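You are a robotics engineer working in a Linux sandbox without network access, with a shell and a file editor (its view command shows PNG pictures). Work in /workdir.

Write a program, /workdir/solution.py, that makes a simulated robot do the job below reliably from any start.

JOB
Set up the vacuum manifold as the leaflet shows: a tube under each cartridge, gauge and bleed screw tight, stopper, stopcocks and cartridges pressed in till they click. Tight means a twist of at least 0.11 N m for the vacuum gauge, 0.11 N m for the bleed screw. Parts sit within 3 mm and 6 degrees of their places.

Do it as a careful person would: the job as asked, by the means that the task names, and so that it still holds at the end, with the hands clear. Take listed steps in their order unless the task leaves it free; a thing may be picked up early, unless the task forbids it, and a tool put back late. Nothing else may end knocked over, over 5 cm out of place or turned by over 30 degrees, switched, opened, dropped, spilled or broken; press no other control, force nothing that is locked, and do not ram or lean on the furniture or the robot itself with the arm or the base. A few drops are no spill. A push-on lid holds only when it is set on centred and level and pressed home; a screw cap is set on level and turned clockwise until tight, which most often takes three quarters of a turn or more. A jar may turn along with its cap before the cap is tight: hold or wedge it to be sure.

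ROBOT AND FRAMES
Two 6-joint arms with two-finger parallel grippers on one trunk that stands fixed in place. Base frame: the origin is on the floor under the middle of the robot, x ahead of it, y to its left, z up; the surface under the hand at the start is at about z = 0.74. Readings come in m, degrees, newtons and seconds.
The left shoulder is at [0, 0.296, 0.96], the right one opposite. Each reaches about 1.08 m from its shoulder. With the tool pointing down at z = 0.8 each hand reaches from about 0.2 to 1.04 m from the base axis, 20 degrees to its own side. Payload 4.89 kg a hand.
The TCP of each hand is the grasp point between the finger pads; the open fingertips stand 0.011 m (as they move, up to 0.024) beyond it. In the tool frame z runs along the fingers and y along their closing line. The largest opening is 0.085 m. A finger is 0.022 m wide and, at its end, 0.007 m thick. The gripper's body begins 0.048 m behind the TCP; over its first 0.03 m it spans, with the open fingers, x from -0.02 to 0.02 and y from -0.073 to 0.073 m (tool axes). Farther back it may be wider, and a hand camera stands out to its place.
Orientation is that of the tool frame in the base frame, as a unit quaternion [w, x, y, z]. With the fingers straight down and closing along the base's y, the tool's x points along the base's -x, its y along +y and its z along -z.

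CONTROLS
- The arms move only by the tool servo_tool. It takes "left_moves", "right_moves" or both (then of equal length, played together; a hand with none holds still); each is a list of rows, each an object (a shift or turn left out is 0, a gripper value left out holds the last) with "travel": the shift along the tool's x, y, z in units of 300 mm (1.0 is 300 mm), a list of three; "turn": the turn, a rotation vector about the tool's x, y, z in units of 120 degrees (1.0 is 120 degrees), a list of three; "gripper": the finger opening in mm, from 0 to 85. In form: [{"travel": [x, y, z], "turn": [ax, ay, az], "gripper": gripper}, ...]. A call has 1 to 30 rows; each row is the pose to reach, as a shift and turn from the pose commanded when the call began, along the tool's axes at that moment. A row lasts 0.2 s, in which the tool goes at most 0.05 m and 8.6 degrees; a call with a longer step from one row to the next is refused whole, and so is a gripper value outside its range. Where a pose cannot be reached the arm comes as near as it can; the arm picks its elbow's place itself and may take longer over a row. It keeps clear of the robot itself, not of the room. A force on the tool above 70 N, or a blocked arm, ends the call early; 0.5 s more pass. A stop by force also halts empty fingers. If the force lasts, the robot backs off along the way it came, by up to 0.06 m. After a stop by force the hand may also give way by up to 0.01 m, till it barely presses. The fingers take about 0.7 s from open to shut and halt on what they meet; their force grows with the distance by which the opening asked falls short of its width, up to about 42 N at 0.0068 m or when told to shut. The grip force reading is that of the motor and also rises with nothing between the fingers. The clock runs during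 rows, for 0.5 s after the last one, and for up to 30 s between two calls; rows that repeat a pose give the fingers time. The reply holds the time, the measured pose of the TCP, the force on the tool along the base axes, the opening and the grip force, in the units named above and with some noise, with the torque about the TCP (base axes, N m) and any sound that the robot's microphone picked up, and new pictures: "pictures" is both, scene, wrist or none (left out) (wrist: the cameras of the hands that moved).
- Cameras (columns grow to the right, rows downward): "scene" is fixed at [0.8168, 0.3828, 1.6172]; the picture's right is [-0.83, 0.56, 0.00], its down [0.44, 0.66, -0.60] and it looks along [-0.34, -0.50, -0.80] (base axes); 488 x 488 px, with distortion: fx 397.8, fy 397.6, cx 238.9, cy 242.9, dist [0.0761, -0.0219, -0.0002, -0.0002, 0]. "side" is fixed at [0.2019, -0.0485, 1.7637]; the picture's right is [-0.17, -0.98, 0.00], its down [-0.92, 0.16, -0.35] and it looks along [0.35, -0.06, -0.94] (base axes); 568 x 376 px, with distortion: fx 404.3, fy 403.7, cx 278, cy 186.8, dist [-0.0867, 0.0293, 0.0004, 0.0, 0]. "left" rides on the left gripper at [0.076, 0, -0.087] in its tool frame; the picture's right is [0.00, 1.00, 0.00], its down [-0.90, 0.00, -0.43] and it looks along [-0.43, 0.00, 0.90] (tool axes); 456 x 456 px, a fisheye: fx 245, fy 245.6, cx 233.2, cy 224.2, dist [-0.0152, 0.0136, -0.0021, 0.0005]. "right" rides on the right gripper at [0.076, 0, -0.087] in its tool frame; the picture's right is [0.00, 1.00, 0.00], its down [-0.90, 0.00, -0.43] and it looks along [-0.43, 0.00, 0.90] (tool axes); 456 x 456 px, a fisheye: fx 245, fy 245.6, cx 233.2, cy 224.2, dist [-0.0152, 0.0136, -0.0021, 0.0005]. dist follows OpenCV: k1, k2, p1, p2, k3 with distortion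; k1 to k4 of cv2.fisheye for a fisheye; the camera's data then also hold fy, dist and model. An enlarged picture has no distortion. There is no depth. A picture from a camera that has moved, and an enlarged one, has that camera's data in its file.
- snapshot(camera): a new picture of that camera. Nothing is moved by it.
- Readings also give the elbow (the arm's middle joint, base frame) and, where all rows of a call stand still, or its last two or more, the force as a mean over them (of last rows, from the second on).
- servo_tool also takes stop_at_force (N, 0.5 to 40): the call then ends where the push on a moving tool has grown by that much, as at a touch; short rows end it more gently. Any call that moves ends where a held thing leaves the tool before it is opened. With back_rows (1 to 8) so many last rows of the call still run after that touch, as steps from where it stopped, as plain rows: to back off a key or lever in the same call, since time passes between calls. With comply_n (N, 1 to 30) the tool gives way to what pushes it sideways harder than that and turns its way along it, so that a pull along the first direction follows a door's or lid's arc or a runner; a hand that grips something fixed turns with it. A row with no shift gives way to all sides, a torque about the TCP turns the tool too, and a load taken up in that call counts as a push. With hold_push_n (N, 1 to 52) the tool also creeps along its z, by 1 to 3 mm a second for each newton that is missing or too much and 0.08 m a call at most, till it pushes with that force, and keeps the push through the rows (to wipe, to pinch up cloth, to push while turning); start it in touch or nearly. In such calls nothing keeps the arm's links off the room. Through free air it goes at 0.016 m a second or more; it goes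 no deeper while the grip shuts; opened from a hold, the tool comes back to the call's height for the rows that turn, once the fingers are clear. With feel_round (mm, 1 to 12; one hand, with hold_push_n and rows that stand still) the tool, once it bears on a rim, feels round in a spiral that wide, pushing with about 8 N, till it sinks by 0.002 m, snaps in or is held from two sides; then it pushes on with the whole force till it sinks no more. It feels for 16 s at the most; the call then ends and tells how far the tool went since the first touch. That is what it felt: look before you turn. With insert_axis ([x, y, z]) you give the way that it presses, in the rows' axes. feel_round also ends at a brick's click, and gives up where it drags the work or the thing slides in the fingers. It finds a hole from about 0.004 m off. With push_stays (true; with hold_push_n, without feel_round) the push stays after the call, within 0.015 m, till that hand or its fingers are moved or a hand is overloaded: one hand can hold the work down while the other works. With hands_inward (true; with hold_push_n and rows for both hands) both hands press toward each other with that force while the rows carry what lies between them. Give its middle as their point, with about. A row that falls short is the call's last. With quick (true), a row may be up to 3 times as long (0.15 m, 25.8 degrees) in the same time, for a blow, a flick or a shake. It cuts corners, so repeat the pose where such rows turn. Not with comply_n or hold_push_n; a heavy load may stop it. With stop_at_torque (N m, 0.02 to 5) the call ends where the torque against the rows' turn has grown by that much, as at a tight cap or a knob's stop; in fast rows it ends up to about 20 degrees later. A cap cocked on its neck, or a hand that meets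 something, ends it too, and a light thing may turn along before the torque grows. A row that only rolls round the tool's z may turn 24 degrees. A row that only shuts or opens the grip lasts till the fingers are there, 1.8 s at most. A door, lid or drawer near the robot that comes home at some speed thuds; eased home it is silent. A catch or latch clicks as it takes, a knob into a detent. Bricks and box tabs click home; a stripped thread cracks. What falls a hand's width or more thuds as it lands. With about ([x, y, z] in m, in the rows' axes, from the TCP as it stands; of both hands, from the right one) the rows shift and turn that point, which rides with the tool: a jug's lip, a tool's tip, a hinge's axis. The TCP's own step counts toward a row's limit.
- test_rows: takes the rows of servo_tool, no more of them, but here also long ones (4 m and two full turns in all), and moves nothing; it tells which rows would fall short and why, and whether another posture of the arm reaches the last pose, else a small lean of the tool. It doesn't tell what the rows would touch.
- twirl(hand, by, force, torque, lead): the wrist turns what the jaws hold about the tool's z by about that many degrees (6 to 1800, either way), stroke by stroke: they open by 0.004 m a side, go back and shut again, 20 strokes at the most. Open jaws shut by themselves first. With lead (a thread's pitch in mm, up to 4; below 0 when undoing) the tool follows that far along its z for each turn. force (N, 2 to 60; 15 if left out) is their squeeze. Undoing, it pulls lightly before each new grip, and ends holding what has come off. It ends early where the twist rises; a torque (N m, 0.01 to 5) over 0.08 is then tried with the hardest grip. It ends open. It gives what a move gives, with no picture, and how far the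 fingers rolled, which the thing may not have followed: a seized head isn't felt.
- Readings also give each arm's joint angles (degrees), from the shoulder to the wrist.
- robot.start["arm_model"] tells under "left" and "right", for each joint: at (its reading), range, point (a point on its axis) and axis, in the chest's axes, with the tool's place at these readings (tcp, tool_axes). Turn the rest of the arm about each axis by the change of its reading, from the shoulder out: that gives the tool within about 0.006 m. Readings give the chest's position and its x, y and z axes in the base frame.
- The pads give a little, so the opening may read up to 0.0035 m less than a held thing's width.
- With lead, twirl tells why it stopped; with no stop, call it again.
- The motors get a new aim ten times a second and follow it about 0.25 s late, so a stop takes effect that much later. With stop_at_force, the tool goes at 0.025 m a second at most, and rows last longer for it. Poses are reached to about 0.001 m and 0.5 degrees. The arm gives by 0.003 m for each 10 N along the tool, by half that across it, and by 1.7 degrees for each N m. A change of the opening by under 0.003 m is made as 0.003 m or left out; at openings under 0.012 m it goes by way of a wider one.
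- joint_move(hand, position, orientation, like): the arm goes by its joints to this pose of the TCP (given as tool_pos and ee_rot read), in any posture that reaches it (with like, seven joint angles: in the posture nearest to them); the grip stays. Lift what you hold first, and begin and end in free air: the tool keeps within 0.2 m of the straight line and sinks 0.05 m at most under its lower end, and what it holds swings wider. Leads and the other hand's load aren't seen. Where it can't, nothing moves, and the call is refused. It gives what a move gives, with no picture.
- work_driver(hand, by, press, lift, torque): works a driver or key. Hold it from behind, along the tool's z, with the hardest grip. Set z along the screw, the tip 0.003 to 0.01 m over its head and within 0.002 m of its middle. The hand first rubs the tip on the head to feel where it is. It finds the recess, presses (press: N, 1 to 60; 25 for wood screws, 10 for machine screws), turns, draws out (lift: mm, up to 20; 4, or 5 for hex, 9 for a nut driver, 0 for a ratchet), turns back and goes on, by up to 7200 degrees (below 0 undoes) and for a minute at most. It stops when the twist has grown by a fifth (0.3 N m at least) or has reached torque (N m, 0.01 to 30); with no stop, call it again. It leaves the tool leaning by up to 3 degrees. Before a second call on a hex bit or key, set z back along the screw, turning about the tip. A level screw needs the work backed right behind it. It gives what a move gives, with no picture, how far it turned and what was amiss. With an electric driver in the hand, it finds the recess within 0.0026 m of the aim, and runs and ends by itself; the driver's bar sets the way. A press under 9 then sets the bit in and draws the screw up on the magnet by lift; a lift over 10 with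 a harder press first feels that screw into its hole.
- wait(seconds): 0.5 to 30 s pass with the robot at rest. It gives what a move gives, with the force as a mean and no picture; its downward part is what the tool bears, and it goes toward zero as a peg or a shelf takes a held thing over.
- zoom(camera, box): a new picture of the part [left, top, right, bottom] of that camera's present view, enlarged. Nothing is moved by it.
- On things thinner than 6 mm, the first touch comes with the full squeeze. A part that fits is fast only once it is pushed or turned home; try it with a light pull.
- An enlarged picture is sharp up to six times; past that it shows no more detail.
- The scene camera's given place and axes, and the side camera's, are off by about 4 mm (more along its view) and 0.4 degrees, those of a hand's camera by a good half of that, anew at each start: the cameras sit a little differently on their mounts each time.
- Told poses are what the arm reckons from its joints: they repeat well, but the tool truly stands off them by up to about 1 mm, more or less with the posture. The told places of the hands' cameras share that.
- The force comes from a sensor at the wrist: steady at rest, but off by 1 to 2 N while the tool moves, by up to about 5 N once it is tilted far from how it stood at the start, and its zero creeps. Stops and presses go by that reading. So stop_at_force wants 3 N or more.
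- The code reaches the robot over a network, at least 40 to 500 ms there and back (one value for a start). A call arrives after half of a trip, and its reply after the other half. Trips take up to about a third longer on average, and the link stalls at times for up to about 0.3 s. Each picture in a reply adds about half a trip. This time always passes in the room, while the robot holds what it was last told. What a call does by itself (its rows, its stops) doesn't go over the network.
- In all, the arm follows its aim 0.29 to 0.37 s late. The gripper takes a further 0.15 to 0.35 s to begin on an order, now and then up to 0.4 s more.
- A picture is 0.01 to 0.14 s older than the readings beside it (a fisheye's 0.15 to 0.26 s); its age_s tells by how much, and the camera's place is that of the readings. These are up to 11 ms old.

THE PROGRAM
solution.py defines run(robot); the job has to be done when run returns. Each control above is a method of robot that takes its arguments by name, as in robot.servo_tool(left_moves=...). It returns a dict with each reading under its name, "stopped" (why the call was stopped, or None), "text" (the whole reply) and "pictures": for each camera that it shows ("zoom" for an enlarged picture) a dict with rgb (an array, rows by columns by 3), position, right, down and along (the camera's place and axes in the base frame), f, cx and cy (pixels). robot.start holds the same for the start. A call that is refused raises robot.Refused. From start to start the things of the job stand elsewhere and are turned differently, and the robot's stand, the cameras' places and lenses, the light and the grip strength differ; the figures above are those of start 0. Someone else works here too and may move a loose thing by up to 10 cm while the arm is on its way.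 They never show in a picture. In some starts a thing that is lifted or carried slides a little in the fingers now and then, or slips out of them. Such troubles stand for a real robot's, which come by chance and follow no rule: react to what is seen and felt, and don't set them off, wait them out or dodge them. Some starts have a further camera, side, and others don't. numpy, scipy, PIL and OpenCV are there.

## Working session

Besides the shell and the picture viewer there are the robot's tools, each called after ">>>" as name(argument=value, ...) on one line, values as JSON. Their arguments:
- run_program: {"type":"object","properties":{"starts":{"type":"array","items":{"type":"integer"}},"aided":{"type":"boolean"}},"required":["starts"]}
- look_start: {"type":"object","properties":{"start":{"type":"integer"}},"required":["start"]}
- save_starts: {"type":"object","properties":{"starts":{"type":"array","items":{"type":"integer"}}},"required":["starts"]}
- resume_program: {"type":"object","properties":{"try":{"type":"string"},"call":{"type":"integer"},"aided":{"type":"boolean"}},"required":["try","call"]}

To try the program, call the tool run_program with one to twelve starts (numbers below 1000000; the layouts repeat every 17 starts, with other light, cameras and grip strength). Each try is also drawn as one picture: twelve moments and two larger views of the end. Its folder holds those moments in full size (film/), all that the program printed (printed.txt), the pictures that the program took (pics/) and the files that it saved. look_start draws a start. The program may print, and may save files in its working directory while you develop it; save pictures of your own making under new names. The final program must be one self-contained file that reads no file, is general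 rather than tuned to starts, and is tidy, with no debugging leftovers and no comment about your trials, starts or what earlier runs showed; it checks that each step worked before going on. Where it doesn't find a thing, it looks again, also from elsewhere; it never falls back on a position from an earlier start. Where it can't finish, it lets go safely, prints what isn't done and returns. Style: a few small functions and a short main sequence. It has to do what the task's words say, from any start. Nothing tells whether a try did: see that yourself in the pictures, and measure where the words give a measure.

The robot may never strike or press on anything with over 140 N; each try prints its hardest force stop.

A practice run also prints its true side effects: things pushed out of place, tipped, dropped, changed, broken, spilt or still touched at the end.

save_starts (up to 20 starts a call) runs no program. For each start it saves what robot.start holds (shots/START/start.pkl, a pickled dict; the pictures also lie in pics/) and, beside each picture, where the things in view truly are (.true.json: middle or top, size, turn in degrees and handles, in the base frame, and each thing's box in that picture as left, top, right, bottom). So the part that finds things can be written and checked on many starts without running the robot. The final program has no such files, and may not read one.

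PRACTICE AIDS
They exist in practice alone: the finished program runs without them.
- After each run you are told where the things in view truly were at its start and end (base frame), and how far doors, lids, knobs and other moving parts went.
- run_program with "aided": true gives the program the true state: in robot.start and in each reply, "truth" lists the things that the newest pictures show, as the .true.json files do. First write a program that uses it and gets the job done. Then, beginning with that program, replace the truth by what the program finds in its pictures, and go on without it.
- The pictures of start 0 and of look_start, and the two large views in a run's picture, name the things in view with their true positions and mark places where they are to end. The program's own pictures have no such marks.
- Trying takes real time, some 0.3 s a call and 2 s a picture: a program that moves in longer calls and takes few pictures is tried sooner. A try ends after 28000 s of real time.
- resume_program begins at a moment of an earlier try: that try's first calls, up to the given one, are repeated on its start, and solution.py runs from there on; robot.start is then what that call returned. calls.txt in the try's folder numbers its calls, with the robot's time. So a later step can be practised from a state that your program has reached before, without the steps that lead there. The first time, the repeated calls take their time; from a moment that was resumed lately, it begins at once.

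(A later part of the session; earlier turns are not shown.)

```bash
cd /workdir && ls && wc -l src/*.py && cat src/h_work.py
```

```text
build.py
cx
dev.py
devhooks.py
ed.py
exp
fits.py
lg
mfits.py
mont.py
pics
plan_map.py
runs
shots
solution.py
src
src_ctx4
src_ctx5
src_ctx6
start0
t_cal.py
t_dim.py
t_held.py
t_pad.py
t_pad2.py
t_pad3.py
t_parts.py
t_plan.py
t_plate.py
t_reg.py
t_route.py
t_stand.py
t_tank.py
tools.py
tr
v
  164 src/a_geom.py
  230 src/b_arm.py
  172 src/c_see.py
  184 src/d_models.py
  116 src/e_find.py
  185 src/f_bench.py
  176 src/g_plan.py
  408 src/h_work.py
   44 src/z_main.py
 1679 total
# ---------------------------------------------------------------- measuring from close by

def glance(hand, thing, frame):
    width = thing.length + 50 if isinstance(thing, Part) else 150
    return [hand.look(spot(frame, *point), width) for point in thing.glances]


def look_twice(hand, thing, frame, solids):
    """Pictures of a thing from where the hand is and, for a small part, from beside that too."""
    views = glance(hand, thing, frame)
    for aside in ((0, 50), (0, -50), (0, 30), (0, -30), (-40, 0), (30, 0)) if isinstance(thing, Part) else ():
        second = hand.aim @ shift(*aside, -15)
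        if hand.arm_fits(second, solids) and gripper_room(second, hand.gap, solids) > 8:
            hand.line(second)
            return views + glance(hand, thing, frame)
    return views


def measure(bench, hand, thing):
    """Measures a loose thing from close by. If it is not there, it is forgotten."""
    frame = bench.at[thing]
    views = look_twice(hand, thing, frame, bench.solids())
    hiders = bench.hiders(other for other in (PLATE, STAND, RACK, LID) if isinstance(thing, Part))
    if isinstance(thing, Fixture):
        tries = [(frame, UPRIGHT, 0.05), (frame, ANY_WAY, 0)] if tilt_of(frame) > 0.1 else [(frame, UPRIGHT, 0)]
    elif thing in TUBES and tilt_of(frame) < 10:
        tries = [(frame, (3, 3, 1, 1, 1, 0), 0)]
    else:
        lowest = apply(frame, skin(thing.solids))[:, 2].min()
        _, fresh = sight_part(views[0], thing, views[0].on_level(views[0].project(middle_of(thing, frame)), lowest)[0])
        tries = [(guess, slack, bonus) for guess in (frame, fresh) if guess is not None
                 for slack, bonus in ((ANY_WAY, 0), (UPRIGHT, 0.03))]
    fits = [(*fit(views, thing, guess, slack, hiders=hiders, axes=shift(*middle_of(thing, guess))), bonus)
            for guess, slack, bonus in tries]
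    frame, score, _ = max(fits, key=lambda item: item[1] + item[2])
    note('measure', thing.name, ' '.join('%.2f' % s for _, s, _ in fits), brief(frame), 'was', brief(bench.at[thing]))  # DEV
    show(views, thing, frame)  # DEV
    if score < thing.sure:
        bench.forget(thing)
        raise Trouble(f"the {thing.name} is not where it was")
    bench.at[thing] = frame


def measure_held(bench, hand):
    """Measures how the thing sits between the fingers. It may have slid down or swung about the pads."""
    thing, frame = hand.thing, hand.tool @ hand.held
    views = glance(hand, thing, frame)
    axes = hand.tool @ shift(z=fingertip(hand.gap) - 8)
    spin = np.abs(hand.held[:3, 2]) * (10 if thing in STOPCOCKS and hand.grasp.use == "seat" else 0)
    sideways = 0.1 if isinstance(thing, Part) else 1
    best, score = fit(views, thing, frame, (sideways, 0.3, 3, *spin + (0.5, 0.3, 0.5)), (2.5, 1.5, 0.8, 0.5), axes=axes)
    note('held', thing.name, float(score), delta(axes, frame, best), 'gap', float(hand.gap))  # DEV
    for drop in (0, 5, 10):
        slid, rival = fit(views, thing, shift(z=-drop) @ frame, (sideways, 0.3, 4, *spin + (1, 12, 1)), axes=axes)
        if rival > score + 0.1:
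            best, score = slid, rival
            note('  slid', drop, float(score), delta(axes, frame, best))  # DEV
    show(views, thing, best)  # DEV
    hand.held = inv(hand.tool) @ best


def measure_carrier(bench, hand, carrier):
    """Measures the tank, rack or lid from where the hand is, and finds it anew if it has been moved."""
    frame = bench.at[carrier]
    views = glance(hand, carrier, frame)
    hiders = placed(hand.load, hand.tool) + bench.hiders(thing for thing in bench.seated if isinstance(thing, Part))
    frame, score = fit(views, carrier, frame, UPRIGHT, (6, 4, 2.5, 1.5, 0.8, 0.5), hiders)
    note('carrier', carrier.name, float(score), brief(frame), delta(frame, bench.at[carrier], frame))  # DEV
    show(views, carrier, frame)  # DEV
    if score < carrier.sure:
        find_fixtures(bench, [LID if carrier is LID else TANK], frame[:3, 3], near=True)
        raise Trouble(f"the {carrier.name} is not where it was")
    bench.update(carrier, frame)


# ---------------------------------------------------------------- taking, passing and laying down

def close_on(bench, hand, thing, frame, grasp):
    """Brings the open fingers round a thing and shuts them."""
    goal = frame @ grasp.pose
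    hand.line(goal @ shift(z=-HOVER), gap=grasp.opening)
    hand.line(goal @ shift(z=-8), step=5, rest=0, stop_at_force=8)
    if apart(hand.tool, goal) < 11:
        hand.line(goal, step=2, stop_at_force=6)
    if apart(hand.tool, goal) < 2.5 and max(grasp.width - 4, 0.3) < hand.grip(0) < grasp.width + 2.5:
        hand.thing, hand.grasp, hand.held, hand.tries = thing, grasp, inv(hand.tool) @ frame, 0
        return
    bench.misses.append(goal)
    hand.grip(grasp.opening)
    hand.line(goal @ shift(z=-HOVER))
    raise Trouble(f"the fingers did not close on the {thing.name}")


def let_go(hand):
    hand.thing = None
    hand.grip(hand.grasp.opening)
    hand.line(hand.aim @ shift(z=-65), step=14)


def drag(bench, part, hand, tool, move):
    """Slides a part along the table under the shut fingertips."""
    bench.go(hand, tool @ shift(z=-HOVER), 0)
    hand.line(shift(z=12) @ tool)
    hand.line(shift(z=-8) @ tool, step=1.5, stop_at_force=4)
    hand.line(shift(*move) @ hand.aim, step=5, hold_push_n=5, insert_axis=(-hand.aim[2, :3]).tolist())
    bench.at[part] = shift(*(hand.tool - tool)[:2, 3]) @ bench.at[part]
    hand.line(shift(z=15) @ hand.aim @ shift(z=-HOVER), step=10)
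    bench.misses.clear()


def take(bench, thing):
    """Finds a thing, measures it from where the fingers set out and grips it. Gives the hand."""
    if thing not in bench.at:
        find(bench, thing)
    looker = looked = None
    for _ in range(7):
        hand, grasp = choose_grasp(bench, thing)
        middle = middle_of(thing, bench.at[thing])
        hemmed_in = not hand or sum(norm(miss[:3, 3] - middle) < 60 for miss in bench.misses) > 1
        plan = hemmed_in and looker and isinstance(thing, Part) and choose_drag(bench, thing)
        if plan:
            drag(bench, thing, *plan)
            looker = None
        elif not hand:
            looker = bench.face(middle, -Z, 170 if isinstance(thing, Part) else 230)
            if looker:
                looked = looker.tool
                measure(bench, looker, thing)
        else:
            goal = bench.at[thing] @ grasp.pose
            hover = goal @ shift(z=-HOVER)
            if hand is looker and apart(hover, looked) < 15 and angle_between(hover, looked) < 20:
                close_on(bench, hand, thing, bench.at[thing], grasp)
                del bench.at[thing]
                bench.in_stand = [tube for tube in bench.in_stand if tube is not thing]
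                return hand
            try:
                bench.go(hand, hover, grasp.opening + 10)
            except Trouble:
                bench.misses.append(goal)
                raise
            measure(bench, hand, thing)
            looker, looked = hand, hover
    raise Trouble(f"no grasp reaches the {thing.name}")


def lift(hand):
    hand.line(shift(z=45 if hand.thing in TUBES else 14) @ hand.aim, step=6, rest=0)
    hand.line(hand.aim @ shift(z=-HOVER), step=15)


def hand_over(bench, giver):
    """Passes a part to the other hand, which takes it from its top end. Gives that hand."""
    part, taker = giver.thing, giver.other
    measure_held(bench, giver)
    plan = meeting(bench, giver, part, giver.held, giver.grasp.width, 0.1)
    if not plan:
        set_down(bench, giver)
        raise Trouble(f"the {part.name} can't be passed as it is held")
    grasp, frame = plan
    bench.go(giver, frame @ inv(giver.held))
    measure_held(bench, giver)
    frame = giver.tool @ giver.held
    taker.travel(frame @ grasp.pose @ shift(z=-max(HOVER, part.length - 15)), bench.solids(), grasp.opening + 10)
    fingers = placed(gripper(round(giver.gap)), giver.tool)
    views = look_twice(taker, part, frame, bench.solids() + fingers)
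    axes = frame_along(frame[:3, 2], giver.tool[:3, 1], middle_of(part, frame))
    guesses = [frame @ shift(z=along) @ turn(Z, spin) for along in (0, -2.5, 2.5, -5, 5)
               for spin in ((0, -12, 12) if part.fin else (0,))]
    frame, score = max((fit(views, part, guess, (3, 3, 3, 2.5, 0.8, 12 * bool(part.fin)), hiders=fingers, axes=axes)
                        for guess in guesses), key=lambda item: item[1])
    note('offered', part.name, float(score), delta(frame, giver.tool @ giver.held, frame))  # DEV
    show(views, part, frame)  # DEV
    if score < part.sure - 0.1:
        raise Trouble(f"the {part.name} is not seen in the other hand")
    close_on(bench, taker, part, frame, grasp)
    let_go(giver)
    return taker


def set_down(bench, hand):
    """Lays what the hand holds on a free part of the table."""
    thing, solids = hand.thing, bench.solids()
    now, points = hand.tool @ hand.held, skin(thing.solids)
    lying = isinstance(thing, Part) and abs(now[2, 2]) < 0.9
    axis = now[:3, 2] * (1, 1, 0) if lying else Z * (1 if isinstance(thing, Fixture) else now[2, 2])
    level = frame_along(axis, now[:3, 0]) @ shift(*-thing.middle)
    level = shift(z=TABLE - apply(level, points)[:, 2].min()) @ level
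    places = [bench.at[PLATE][:3, 3] * (1, 1, 0) + (x, y, 0) for x in range(-250, 150, 40) for y in range(0, 500, 40)]
    places.sort(key=lambda place: norm(place[:2] - hand.tool[:2, 3]))
    for margin, place, yaw in itertools.product((45, 20, 8), places, (0, 45, -45, 90, -90, 135, -135)):
        frame = shift(*place) @ turn(Z, yaw) @ level
        goal = frame @ inv(hand.held)
        if (clearance(apply(frame, points), solids[1:]) > margin and hand.arm_fits(goal, solids)
                and gripper_room(goal, hand.grasp.opening, solids[1:]) > margin / 2):
            bench.go(hand, shift(z=40) @ goal)
            hand.line(shift(z=-3) @ goal, step=2, stop_at_force=4)
            bench.at[thing] = frame
            return let_go(hand)
    raise Trouble(f"there is no room to lay the {thing.name} down")


# ---------------------------------------------------------------- seating

PROBES = [(0, 0), (2, 0), (-2, 0), (0, 2), (0, -2), (2, 2), (-2, -2), (2, -2), (-2, 2)]


def carry_to_seat(bench, hand):
    """Carries a thing over its seat and measures both. Gives the tool's pose with the thing seated."""
    thing, carrier, up = hand.thing, hand.thing.seat.carrier, shift(z=hand.thing.seat.rise)
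    goal = placement(bench, hand, thing, hand.held, hand.grasp.opening)
    if goal is None:
        set_down(bench, hand)
        raise Trouble(f"the {thing.name} can't be seated as it is held")
    yaw = inv(bench.seat_of(thing)) @ goal @ hand.held
    if carrier is TANK:
        eye = spot(inv(bench.at[TANK]) @ up @ goal @ CAMERA)
        bench.go(hand, shift(*bench.at[TANK][:3, 1] * ((-76 if thing is RACK else -160) - eye[1]) + 15 * Z) @ up @ goal)
        measure_carrier(bench, hand, carrier)
        hand.line(up @ bench.seat_of(thing) @ yaw @ inv(hand.held))
    else:
        bench.go(hand, up @ goal)
        measure_carrier(bench, hand, carrier)
    measure_held(bench, hand)
    goal = bench.seat_of(thing) @ yaw @ inv(hand.held)
    hand.line(shift(z=-7) @ up @ goal)
    return goal


def nearest_seat(bench, thing, frame):
    seats = [bench.seat_of(thing) @ turn(Z, yaw) for yaw in thing.seat.yaws]
    seat = min(seats, key=lambda seat: angle_between(seat, frame))
    return seat @ turn(Z, yaw_of(inv(seat) @ frame)) if thing.seat.yaws is ROUND else seat


def goal_in_place(bench, hand):
    """The tool's pose with its part seated if that already stands in its hole, else None."""
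    frame = hand.tool @ hand.held
    seat = nearest_seat(bench, hand.thing, frame)
    aside, above = norm((frame - seat)[:2, 3]), (frame - seat)[2, 3]
    if isinstance(hand.thing, Part) and aside < 4 and abs(above) < 7 and tilt_of(frame) < 10:
        return shift(*(frame - seat)[:2, 3]) @ seat @ inv(hand.held)
    return None


def height_over(hand, goal):
    return hand.tool[2, 3] - goal[2, 3]


def touch(hand, goal, force=5):
    """Lowers what a hand holds toward the goal till it touches. Gives its height over the goal."""
    if height_over(hand, goal) > 30:
        hand.line(shift(z=8) @ goal, step=5, rest=0, stop_at_force=6)
    if height_over(hand, goal) < 30:
        hand.line(shift(z=-5) @ goal, step=1.5, stop_at_force=force)
    note('touch', hand.thing and hand.thing.name, float(height_over(hand, goal)))  # DEV
    return height_over(hand, goal)


def give_up(hand, goal):
    hand.line(shift(z=hand.thing.seat.rise - height_over(hand, goal)) @ hand.aim, step=8)
    raise Trouble(f"the {hand.thing.name} caught on its way in")


def lower(bench, hand, goal, enough, force=5):
    """Lowers a thing to this height over its seat; where it meets a rim, it tries beside. Gives the goal as found."""
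    axes = bench.at[hand.thing.seat.carrier][:3, :2]
    for count, aside in enumerate(PROBES):
        tried = shift(*axes @ aside) @ goal
        if count:
            over = shift(z=height_over(hand, goal) + 4) @ tried
            hand.servo([shift(z=4) @ hand.aim] * 3 + [over] * 3)
        if touch(hand, tried, force) < enough:
            return tried
    return give_up(hand, goal)


def feed(hand, goal, enough):
    """Lowers a stem or thread into the lid to this height over its seat; on a rim it feels round for the hole."""
    if enough < touch(hand, goal) < 13:
        hand.press(10, feel_round=4)
        note('felt', hand.thing.name, float(height_over(hand, goal)), delta(goal, goal, hand.tool))  # DEV
    if height_over(hand, goal) > enough:
        give_up(hand, goal)


def nose_in(bench, hand, goal):
    """Feeds the rack through the tank's mouth: the far end first, swung from side to side till it is in."""
    near = spot(inv(hand.held))[0]
    side = np.sign(near)

    def dipped(height, back=0, swing=0):
        return (goal @ hand.held @ shift(near + side * back, 0, RIM - 9 + height) @ turn(Z, swing) @ turn(Y, -3.5 * side)
                @ shift(-near) @ inv(hand.held))

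    hand.line(dipped(20, 3.5), rest=1)
    hand.servo([dipped(max(20 - 1.5 * row, 5), 3.5, 1.2 * np.sin(row * np.pi / 5)) for row in range(1, 31)])
    hand.line(dipped(5))
    goal = lower(bench, hand, dipped(-10), 5) @ inv(dipped(-10)) @ goal
    hand.line(shift(z=RIM - 32) @ goal, step=3, rest=1)
    return goal


def release(bench, hand, goal):
    bench.at[hand.thing] = goal @ hand.held
    let_go(hand)


def check_seated(bench, hand, thing):
    """Looks how a thing sits after the hand has let it go."""
    views = glance(hand, thing, bench.at[thing])
    slack = (4, 4, 2, 2, 2, 4) if isinstance(thing, Fixture) else (1, 1, 1, 0.5, 0.5, 10)
    frame, score = fit(views, thing, bench.at[thing], slack)
    seat = nearest_seat(bench, thing, frame)
    note('seated', thing.name, float(score), delta(seat, seat, frame))  # DEV
    show(views, thing, frame)  # DEV
    bench.at[thing] = frame
    if score < thing.sure - 0.1 or apart(frame, seat) > 7 or angle_between(frame, seat) > 3:
        raise Trouble(f"the {thing.name} does not sit right")


def set_in(bench, hand, goal):
    """Stands a tube in its hole."""
    release(bench, hand, lower(bench, hand, goal, 4))


def lay_in(bench, hand, goal):
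    """Lays the rack into the tank or the lid onto it, and presses it down."""
    thing = hand.thing
    goal = lower(bench, hand, nose_in(bench, hand, goal) if thing is RACK else goal, 4)
    hand.press(20 if thing is LID else 8)
    release(bench, hand, goal)
    check_seated(bench, hand, thing)
    frame = bench.at[thing]
    bench.at[thing] = flat(*frame[:3, 3], yaw_of(frame) + 180 * (frame[:3, 0] @ bench.at[TANK][:3, 0] < 0))


def screw_in(bench, hand, goal):
    """Sets a thread into its boss and turns it till it is tight."""
    part = hand.thing
    feed(hand, goal, 6.5)
    frame, height, hand.thing = hand.tool @ hand.held, height_over(hand, goal), None
    bench.at[part] = frame
    if tilt_of(hand.tool) < 175:
        hand.grip(hand.grasp.opening)
        hand.line(frame_along(-Z, hand.tool[:3, 0], spot(frame @ part.tops[0].pose)), step=5, stop_at_force=6)
    start = hand.tool
    replies = (hand.call("twirl", hand=hand.name, by=1440, force=25, torque=TIGHT, lead=1.5) for _ in range(2))
    tight = any("rose to the torque" in reply["text"] for reply in replies)
    height += height_over(hand, start)
    note('twirled', part.name, tight, float(height))  # DEV
    let_go(hand)
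    if not tight or height > 2.5:
        raise Trouble(f"the {part.name} is not tight")


def press_top(hand, part, frame):
    """Presses a part that stands in its hole down with the shut fingertips."""
    home = frame_along(-Z, hand.tool[:3, 0], spot(frame, z=part.length + fingertip(0)))
    hand.line(shift(z=16) @ home, gap=0)
    height = touch(hand, home)
    if -4 < height < 8:
        hand.press(35)
        height = height_over(hand, home)
    note('pressed top', part.name, float(height), "snap" in hand.heard)  # DEV
    hand.line(shift(z=50) @ home, step=10)
    if not -4 < height < 2:
        raise Trouble(f"the {part.name} did not click")


def click_in(bench, hand, goal):
    """Feeds a stem into its port and presses till it clicks: by the grip or, if that slides, on its top."""
    part, hand.heard = hand.thing, ""
    if part in CARTRIDGES:
        goal = lower(bench, hand, goal, 8.2, force=6)
    else:
        feed(hand, goal, 5)
    for force in (18, 26):
        if "snap" not in hand.heard:
            hand.press(force)
            note('pressed', part.name, force, float(height_over(hand, goal)), "snap" in hand.heard)  # DEV
    release(bench, hand, goal)
    if "snap" not in hand.heard or "pop" in hand.heard:
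        press_top(hand, part, bench.at[part])
    check_seated(bench, hand, part)


def install(bench, thing, fasten):
    """Gets one thing from wherever it is into its seat, or to where it can be taken better."""
    hand, goal = next((hand for hand in bench.hands if hand.thing), None), None
    if not hand:
        hand = take(bench, thing)
        goal = goal_in_place(bench, hand)
        if goal is None:
            lift(hand)
        else:
            hand.line(shift(z=height_over(hand, goal)) @ goal)
    hand.tries += 1
    if goal is None:
        if hand.grasp.use == "shift" or hand.tries > 3:
            set_down(bench, hand)
            return
        hand = hand_over(bench, hand) if hand.grasp.use == "pass" else hand
        goal = carry_to_seat(bench, hand)
    fasten(bench, hand, goal)
    bench.seated.append(thing)
    if isinstance(thing, Part):
        bench.at[thing] = bench.seat_of(thing)
```

```bash
cd /workdir && cat src/z_main.py src/g_plan.py
```

```text
# ---------------------------------------------------------------- the job

STEPS = [(RACK, lay_in), *((tube, set_in) for tube in TUBES), (LID, lay_in), (GAUGE, screw_in), (BLEED, screw_in),
         *((part, click_in) for part in (STOPPER, *STOPCOCKS, *CARTRIDGES))]
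ATTEMPTS = 12


def do_step(bench, thing, fasten):
    if thing in bench.seated: return  # DEV
    checkpoint(bench, thing)  # DEV
    for _ in range(ATTEMPTS):
        try:
            install(bench, thing, fasten)
        except Trouble as trouble:
            print(f"{thing.name}: {trouble}")
            note('TROUBLE', trouble)  # DEV
        if thing in bench.seated:
            return
    if thing in FITTINGS and not any(hand.thing for hand in bench.hands): return  # DEV
    raise Trouble(f"the {thing.name} could not be put in")


def withdraw(bench, hand):
    """Lays down what a hand still holds and takes it away."""
    try:
        if hand.thing:
            set_down(bench, hand)
        bench.park(hand)
    except Trouble as trouble:
        print(trouble)


def run(robot):
    bench = Bench(robot)
    try:
        calibrate(bench)
        find_everything(bench)
        for thing, fasten in STEPS:
            do_step(bench, thing, fasten)
    except Trouble as trouble:
        print("Stopped:", trouble)
    for hand in bench.hands:
        withdraw(bench, hand)
    print("Not done:", ", ".join(thing.name for thing, _ in STEPS if thing not in bench.seated) or "nothing")
# ---------------------------------------------------------------- choosing grasps

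HOVER = 45


@functools.cache
def grasps_across(part, low, high, width):
    """Grasps on a stretch of a part that come from its +x side, square or at a slant."""
    pad = np.array([(x, 0, z) for x in range(-11, 12) for z in range(-37, 1)])
    girth = max(section[0] for section in part.sections) + 1.5
    free_from = max(spot(grasp.pose, z=fingertip(grasp.width))[2] for grasp in part.tops) - 1
    grasps = []
    for lean, depth in itertools.product(range(-90, 91, 15), (3, 4.5, 5.5, 7, 11, 15)):
        slant = turn(Y, lean - 90)
        across, _, along = apply(slant, pad).T
        sink = -depth - across.min()
        beside, on_axis = along[np.abs(across + sink) < girth], along[np.abs(across + sink + 2.2) < 0.7]
        for offset in np.linspace(high - beside.max(), low + 1 - beside.min(), 2 if lean or high - low < 10 else 5):
            contact = min(high, on_axis.max() + offset) - max(low, on_axis.min() + offset)
            if contact > 4.5:
                grasps.append(Grasp(shift(sink, 0, offset) @ slant @ shift(z=-fingertip(width)), width, width + 10,
                                    40 / contact + 30 / min(depth, 8) + 30 / width,
                                    "pass" if beside.max() + offset < free_from else "shift"))
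    return grasps


def grasps_by_ends(part):
    return [Grasp(shift(-depth, aside, part.length / 2) @ turn(Y, -90) @ turn(Z, 90) @ shift(z=-fingertip(part.length)),
                  part.length, min(85, part.length + 11), 10 + abs(aside) + 30 / depth, "shift")
            for depth in (3, 5, 7) for aside in (0, -4, 4, -7.5, 7.5)]


def grasps_over_fin(part):
    """Grasps across body and fin of a stopcock that rests on both."""
    square = [grasp for high in (22, 28, 31) for grasp in grasps_across(part, high - 15, high, 20)
              if grasp.pose[0, 2] < -0.99 and spot(grasp.pose, z=fingertip(20))[0] < -5]
    return [grasp._replace(pose=turn(Z, roll * side) @ shift(y=-3.4 * side) @ grasp.pose, cost=grasp.cost + 40)
            for side in (1, -1) for roll in (110, 118, 102) for grasp in square]


def all_grasps(thing, frame):
    """The grasps on a thing that come from above as it lies."""
    grasps = list(thing.tops)
    if isinstance(thing, Part):
        up = np.degrees(np.arctan2(frame[2, 1], frame[2, 0]))
        rolls = ROUND[::2] if abs(frame[2, 2]) > 0.7 else (0, -12, 12, -25, 25, -40, 40)
        sides = [grasp for hold in thing.holds for grasp in grasps_across(thing, *hold)] + grasps_by_ends(thing)
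        sides = [grasp._replace(pose=spin @ grasp.pose) for spin in (turn(Z, up + roll) for roll in rolls) for grasp in sides]
        sides += grasps_over_fin(thing) if thing.fin else []
        grasps += [grasp._replace(pose=grasp.pose @ flip) for flip in (np.eye(4), turn(Z, 180)) for grasp in sides]
    return [grasp for grasp in grasps if frame[2, :3] @ grasp.pose[:3, 2] < -0.6]


def grasp_room(thing, frame, grasp, solids):
    """The clearance of the fingers from other things as they come and shut; below 0 if they don't get there."""
    tool, own = frame @ grasp.pose, placed(thing.solids, frame)
    least = gripper_room(tool, grasp.opening, solids)
    if least < 0 or gripper_room(tool, grasp.width + 1, own) < 0.2:
        return -1
    for back in (0, 8, 18, 30):
        if gripper_room(tool @ shift(z=-back), grasp.opening, own) < 1:
            return -1
        least = min(least, gripper_room(tool @ shift(z=-back), grasp.opening, solids))
    return least


def placement(bench, hand, thing, held, opening):
    """The best pose of the tool with the thing in its seat, or None. The camera looks along the row."""
    seat, solids = bench.seat_of(thing), bench.solids(without=thing)
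    toward = bench.at[thing.seat.carrier][:3, 0] * (-1 if thing is BLEED else 1)
    tools = [seat @ turn(Z, yaw) @ inv(held) for yaw in thing.seat.yaws]
    tools.sort(key=lambda tool: angle_between(tool, hand.park) + 400 * norm(tool[:3, 0] - toward))
    for margin, tool in itertools.product((2.5, 0.5), tools):
        if (hand.arm_fits(tool, solids) and hand.arm_fits(shift(z=thing.seat.rise + 20) @ tool, solids)
                and gripper_room(tool, opening, solids) > margin):
            return tool
    return None


def meeting(bench, giver, part, held, width, margin=1):
    """A grasp for the other hand and a pose of the part at which that can take it over, or None."""
    taker, giving, solids = giver.other, inv(held), bench.solids(without=part)
    fingers = placed(gripper(round(width)) + gripper(round(width + 10))[:4], giving)
    toward, tank = bench.at[part.seat.carrier][:3, 0], bench.at[TANK][:3, 3]
    options = []
    for grasp in part.tops:
        seated = bench.seat_of(part) @ grasp.pose
        options.append((grasp.cost + 25 * abs(grasp.pose[:3, 1] @ giving[:3, 1])
                        - (10 * seated[:3, 0] @ toward if part.fin else 0), grasp))
    for _, grasp in sorted(options, key=lambda option: option[0]):
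        if (min(gripper_room(grasp.pose, gap, fingers) for gap in (grasp.width, grasp.opening)) < margin
                or gripper_room(grasp.pose, grasp.width + 1, part.solids) < 0.2
                or placement(bench, taker, part, inv(grasp.pose), grasp.opening) is None):
            continue
        facing = (giving[:3, 2] - grasp.pose[:3, 2]) * giver.chain.side
        upright = inv(frame_along(facing, giving[:3, 2] + grasp.pose[:3, 2], part.middle))
        for height, ahead, roll, swing in itertools.product(
                (100, 150, 220), (-170, -230), (0, 25, -25, 60, -60, 90, -90, 180), (0, 25, -25)):
            place = np.array([tank[0] + ahead, -40, TABLE + height])
            frame = shift(*place) @ turn(Z, swing) @ turn(Y, -roll) @ frame_along(Y, -Z) @ upright
            give, take = frame @ giving, frame @ grasp.pose
            ends = [(giver, give), (giver, give @ shift(z=-HOVER)), (taker, take), (taker, take @ shift(z=-2 * HOVER))]
            if (all(hand.chain.reaches(tool) for hand, tool in ends)
                    and all(hand.arm_fits(tool, solids) and gripper_room(tool, 40, solids) > 20 for hand, tool in ends)
                    and taker.arm_fits(take, giver.body(give))):
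                return grasp, frame
    return None


def choose_grasp(bench, thing):
    """The hand and the grasp that suit a thing best as it lies, if any."""
    frame = bench.at[thing]
    lowest = apply(frame, skin(thing.solids))[:, 2].min()
    level = lowest if isinstance(thing, Part) and abs(lowest - TABLE) < 4 else TABLE
    solids = bench.solids(without=thing, level=level - 0.5)
    table, others = solids[:1], solids[1:]
    options = []
    for grasp in all_grasps(thing, frame):
        tool = frame @ grasp.pose
        if apply(tool, skin(gripper(round(grasp.width, 1))[:4]))[:, 2].min() > level + 0.8:
            missed = sum(apart(tool, miss) < 10 and angle_between(tool, miss) < 12 for miss in bench.misses)
            options += [(grasp.cost + effort(hand, tool) + 0.5 * (180 - tilt_of(tool)) + 30 * missed, hand, grasp)
                        for hand in bench.hands if hand.chain.reaches(tool)]
    options.sort(key=lambda option: option[0])
    near = {hand: solids + hand.other.body(hand.other.park) for hand in bench.hands}

    @functools.cache
    def room(index):
        _, hand, grasp = options[index]
        tool = frame @ grasp.pose
        if not all(hand.arm_fits(tool @ shift(z=-back), near[hand]) for back in (0, HOVER)):
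            return -1
        least = grasp_room(thing, frame, grasp, others) if gripper_room(tool, grasp.opening, table) > 1 else -1
        hover = hand.chain.joints(tool @ shift(z=-HOVER))
        return least if least > 0 and hand.room_along([hover], bench.solids(), grasp.opening + 10) > 2 else -1

    for use, margin in (("seat", 2.5), ("seat", 1), ("pass", 2.5), ("pass", 1.2), ("shift", 2.5), ("shift", 1.2)):
        for index, (_, hand, grasp) in enumerate(options):
            if use not in (grasp.use, "shift") or room(index) < margin:
                continue
            if (use == "seat" and placement(bench, hand, thing, inv(grasp.pose), grasp.opening) is not None
                    or use == "pass" and meeting(bench, hand, thing, inv(grasp.pose), grasp.width) or use == "shift"):
                note('plan', thing.name, hand.name, use, 'w', grasp.width, 'room', float(room(index)), brief(frame @ grasp.pose))  # DEV
                return hand, grasp._replace(use=use)
    return None, None


def choose_drag(bench, part):
    """A hand, its pose with the shut fingertips on a part and a move that slides that to a freer place, if any."""
    frame, solids = bench.at[part], bench.solids(without=part)
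    points, things = apply(frame, skin(part.solids)), solids[1 + len(bench.room):]
    fixed = bench.room + bench.hiders(thing for thing in bench.at if thing not in FITTINGS)
    body = max(placed(part.solids, frame), key=lambda solid: solid.half.prod())
    top = shift(*body.frame[:2, 3], points[:, 2].max() - 2)
    heading = np.degrees(np.arctan2(frame[1, 2], frame[0, 2]))

    def freedom(move):
        return min(clearance(points + move, things), 22) + clearance(points + move, bench.room, reach=150) / 5

    moves = []
    for angle, length in itertools.product(range(0, 360, 15), (25, 50, 80, 110)):
        move = spot(turn(Z, heading + angle), length)
        swept = points + np.linspace(0, move, 12)[:, None]
        if clearance(swept, fixed) > max(min(clearance(points, fixed), 1) - 2, -6) and freedom(move) > freedom(0) + 5:
            brush = min(clearance(swept, things), 0)
            moves.append((freedom(move) + 3 * brush - length / 20 - 6 * abs(np.sin(np.radians(angle))), move))
    pokes = from_above((0, 0, 0), 0, 0) + from_above((0, 0, 0), 0, 0, leans=(20, 40), aside=11)
    tools = sorted(((poke.cost + effort(hand, top @ poke.pose), hand, top @ poke.pose) for hand in bench.hands
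                    for poke in pokes), key=lambda item: item[0])
    for (_, move), (_, hand, tool) in itertools.product(sorted(moves, key=lambda item: -item[0])[:10], tools):
        way = [tool @ shift(z=-HOVER)] + [shift(*move * share) @ tool for share in (0, 0.25, 0.5, 0.75, 1)]
        if gripper_room(tool, 0, solids[1:]) > 1 and all(
                hand.arm_fits(step, solids) and gripper_room(step, 0, fixed) > 1.5 for step in way):
            note('drag', part.name, hand.name, brief(tool), move)  # DEV
            return hand, tool, move
    return None
```

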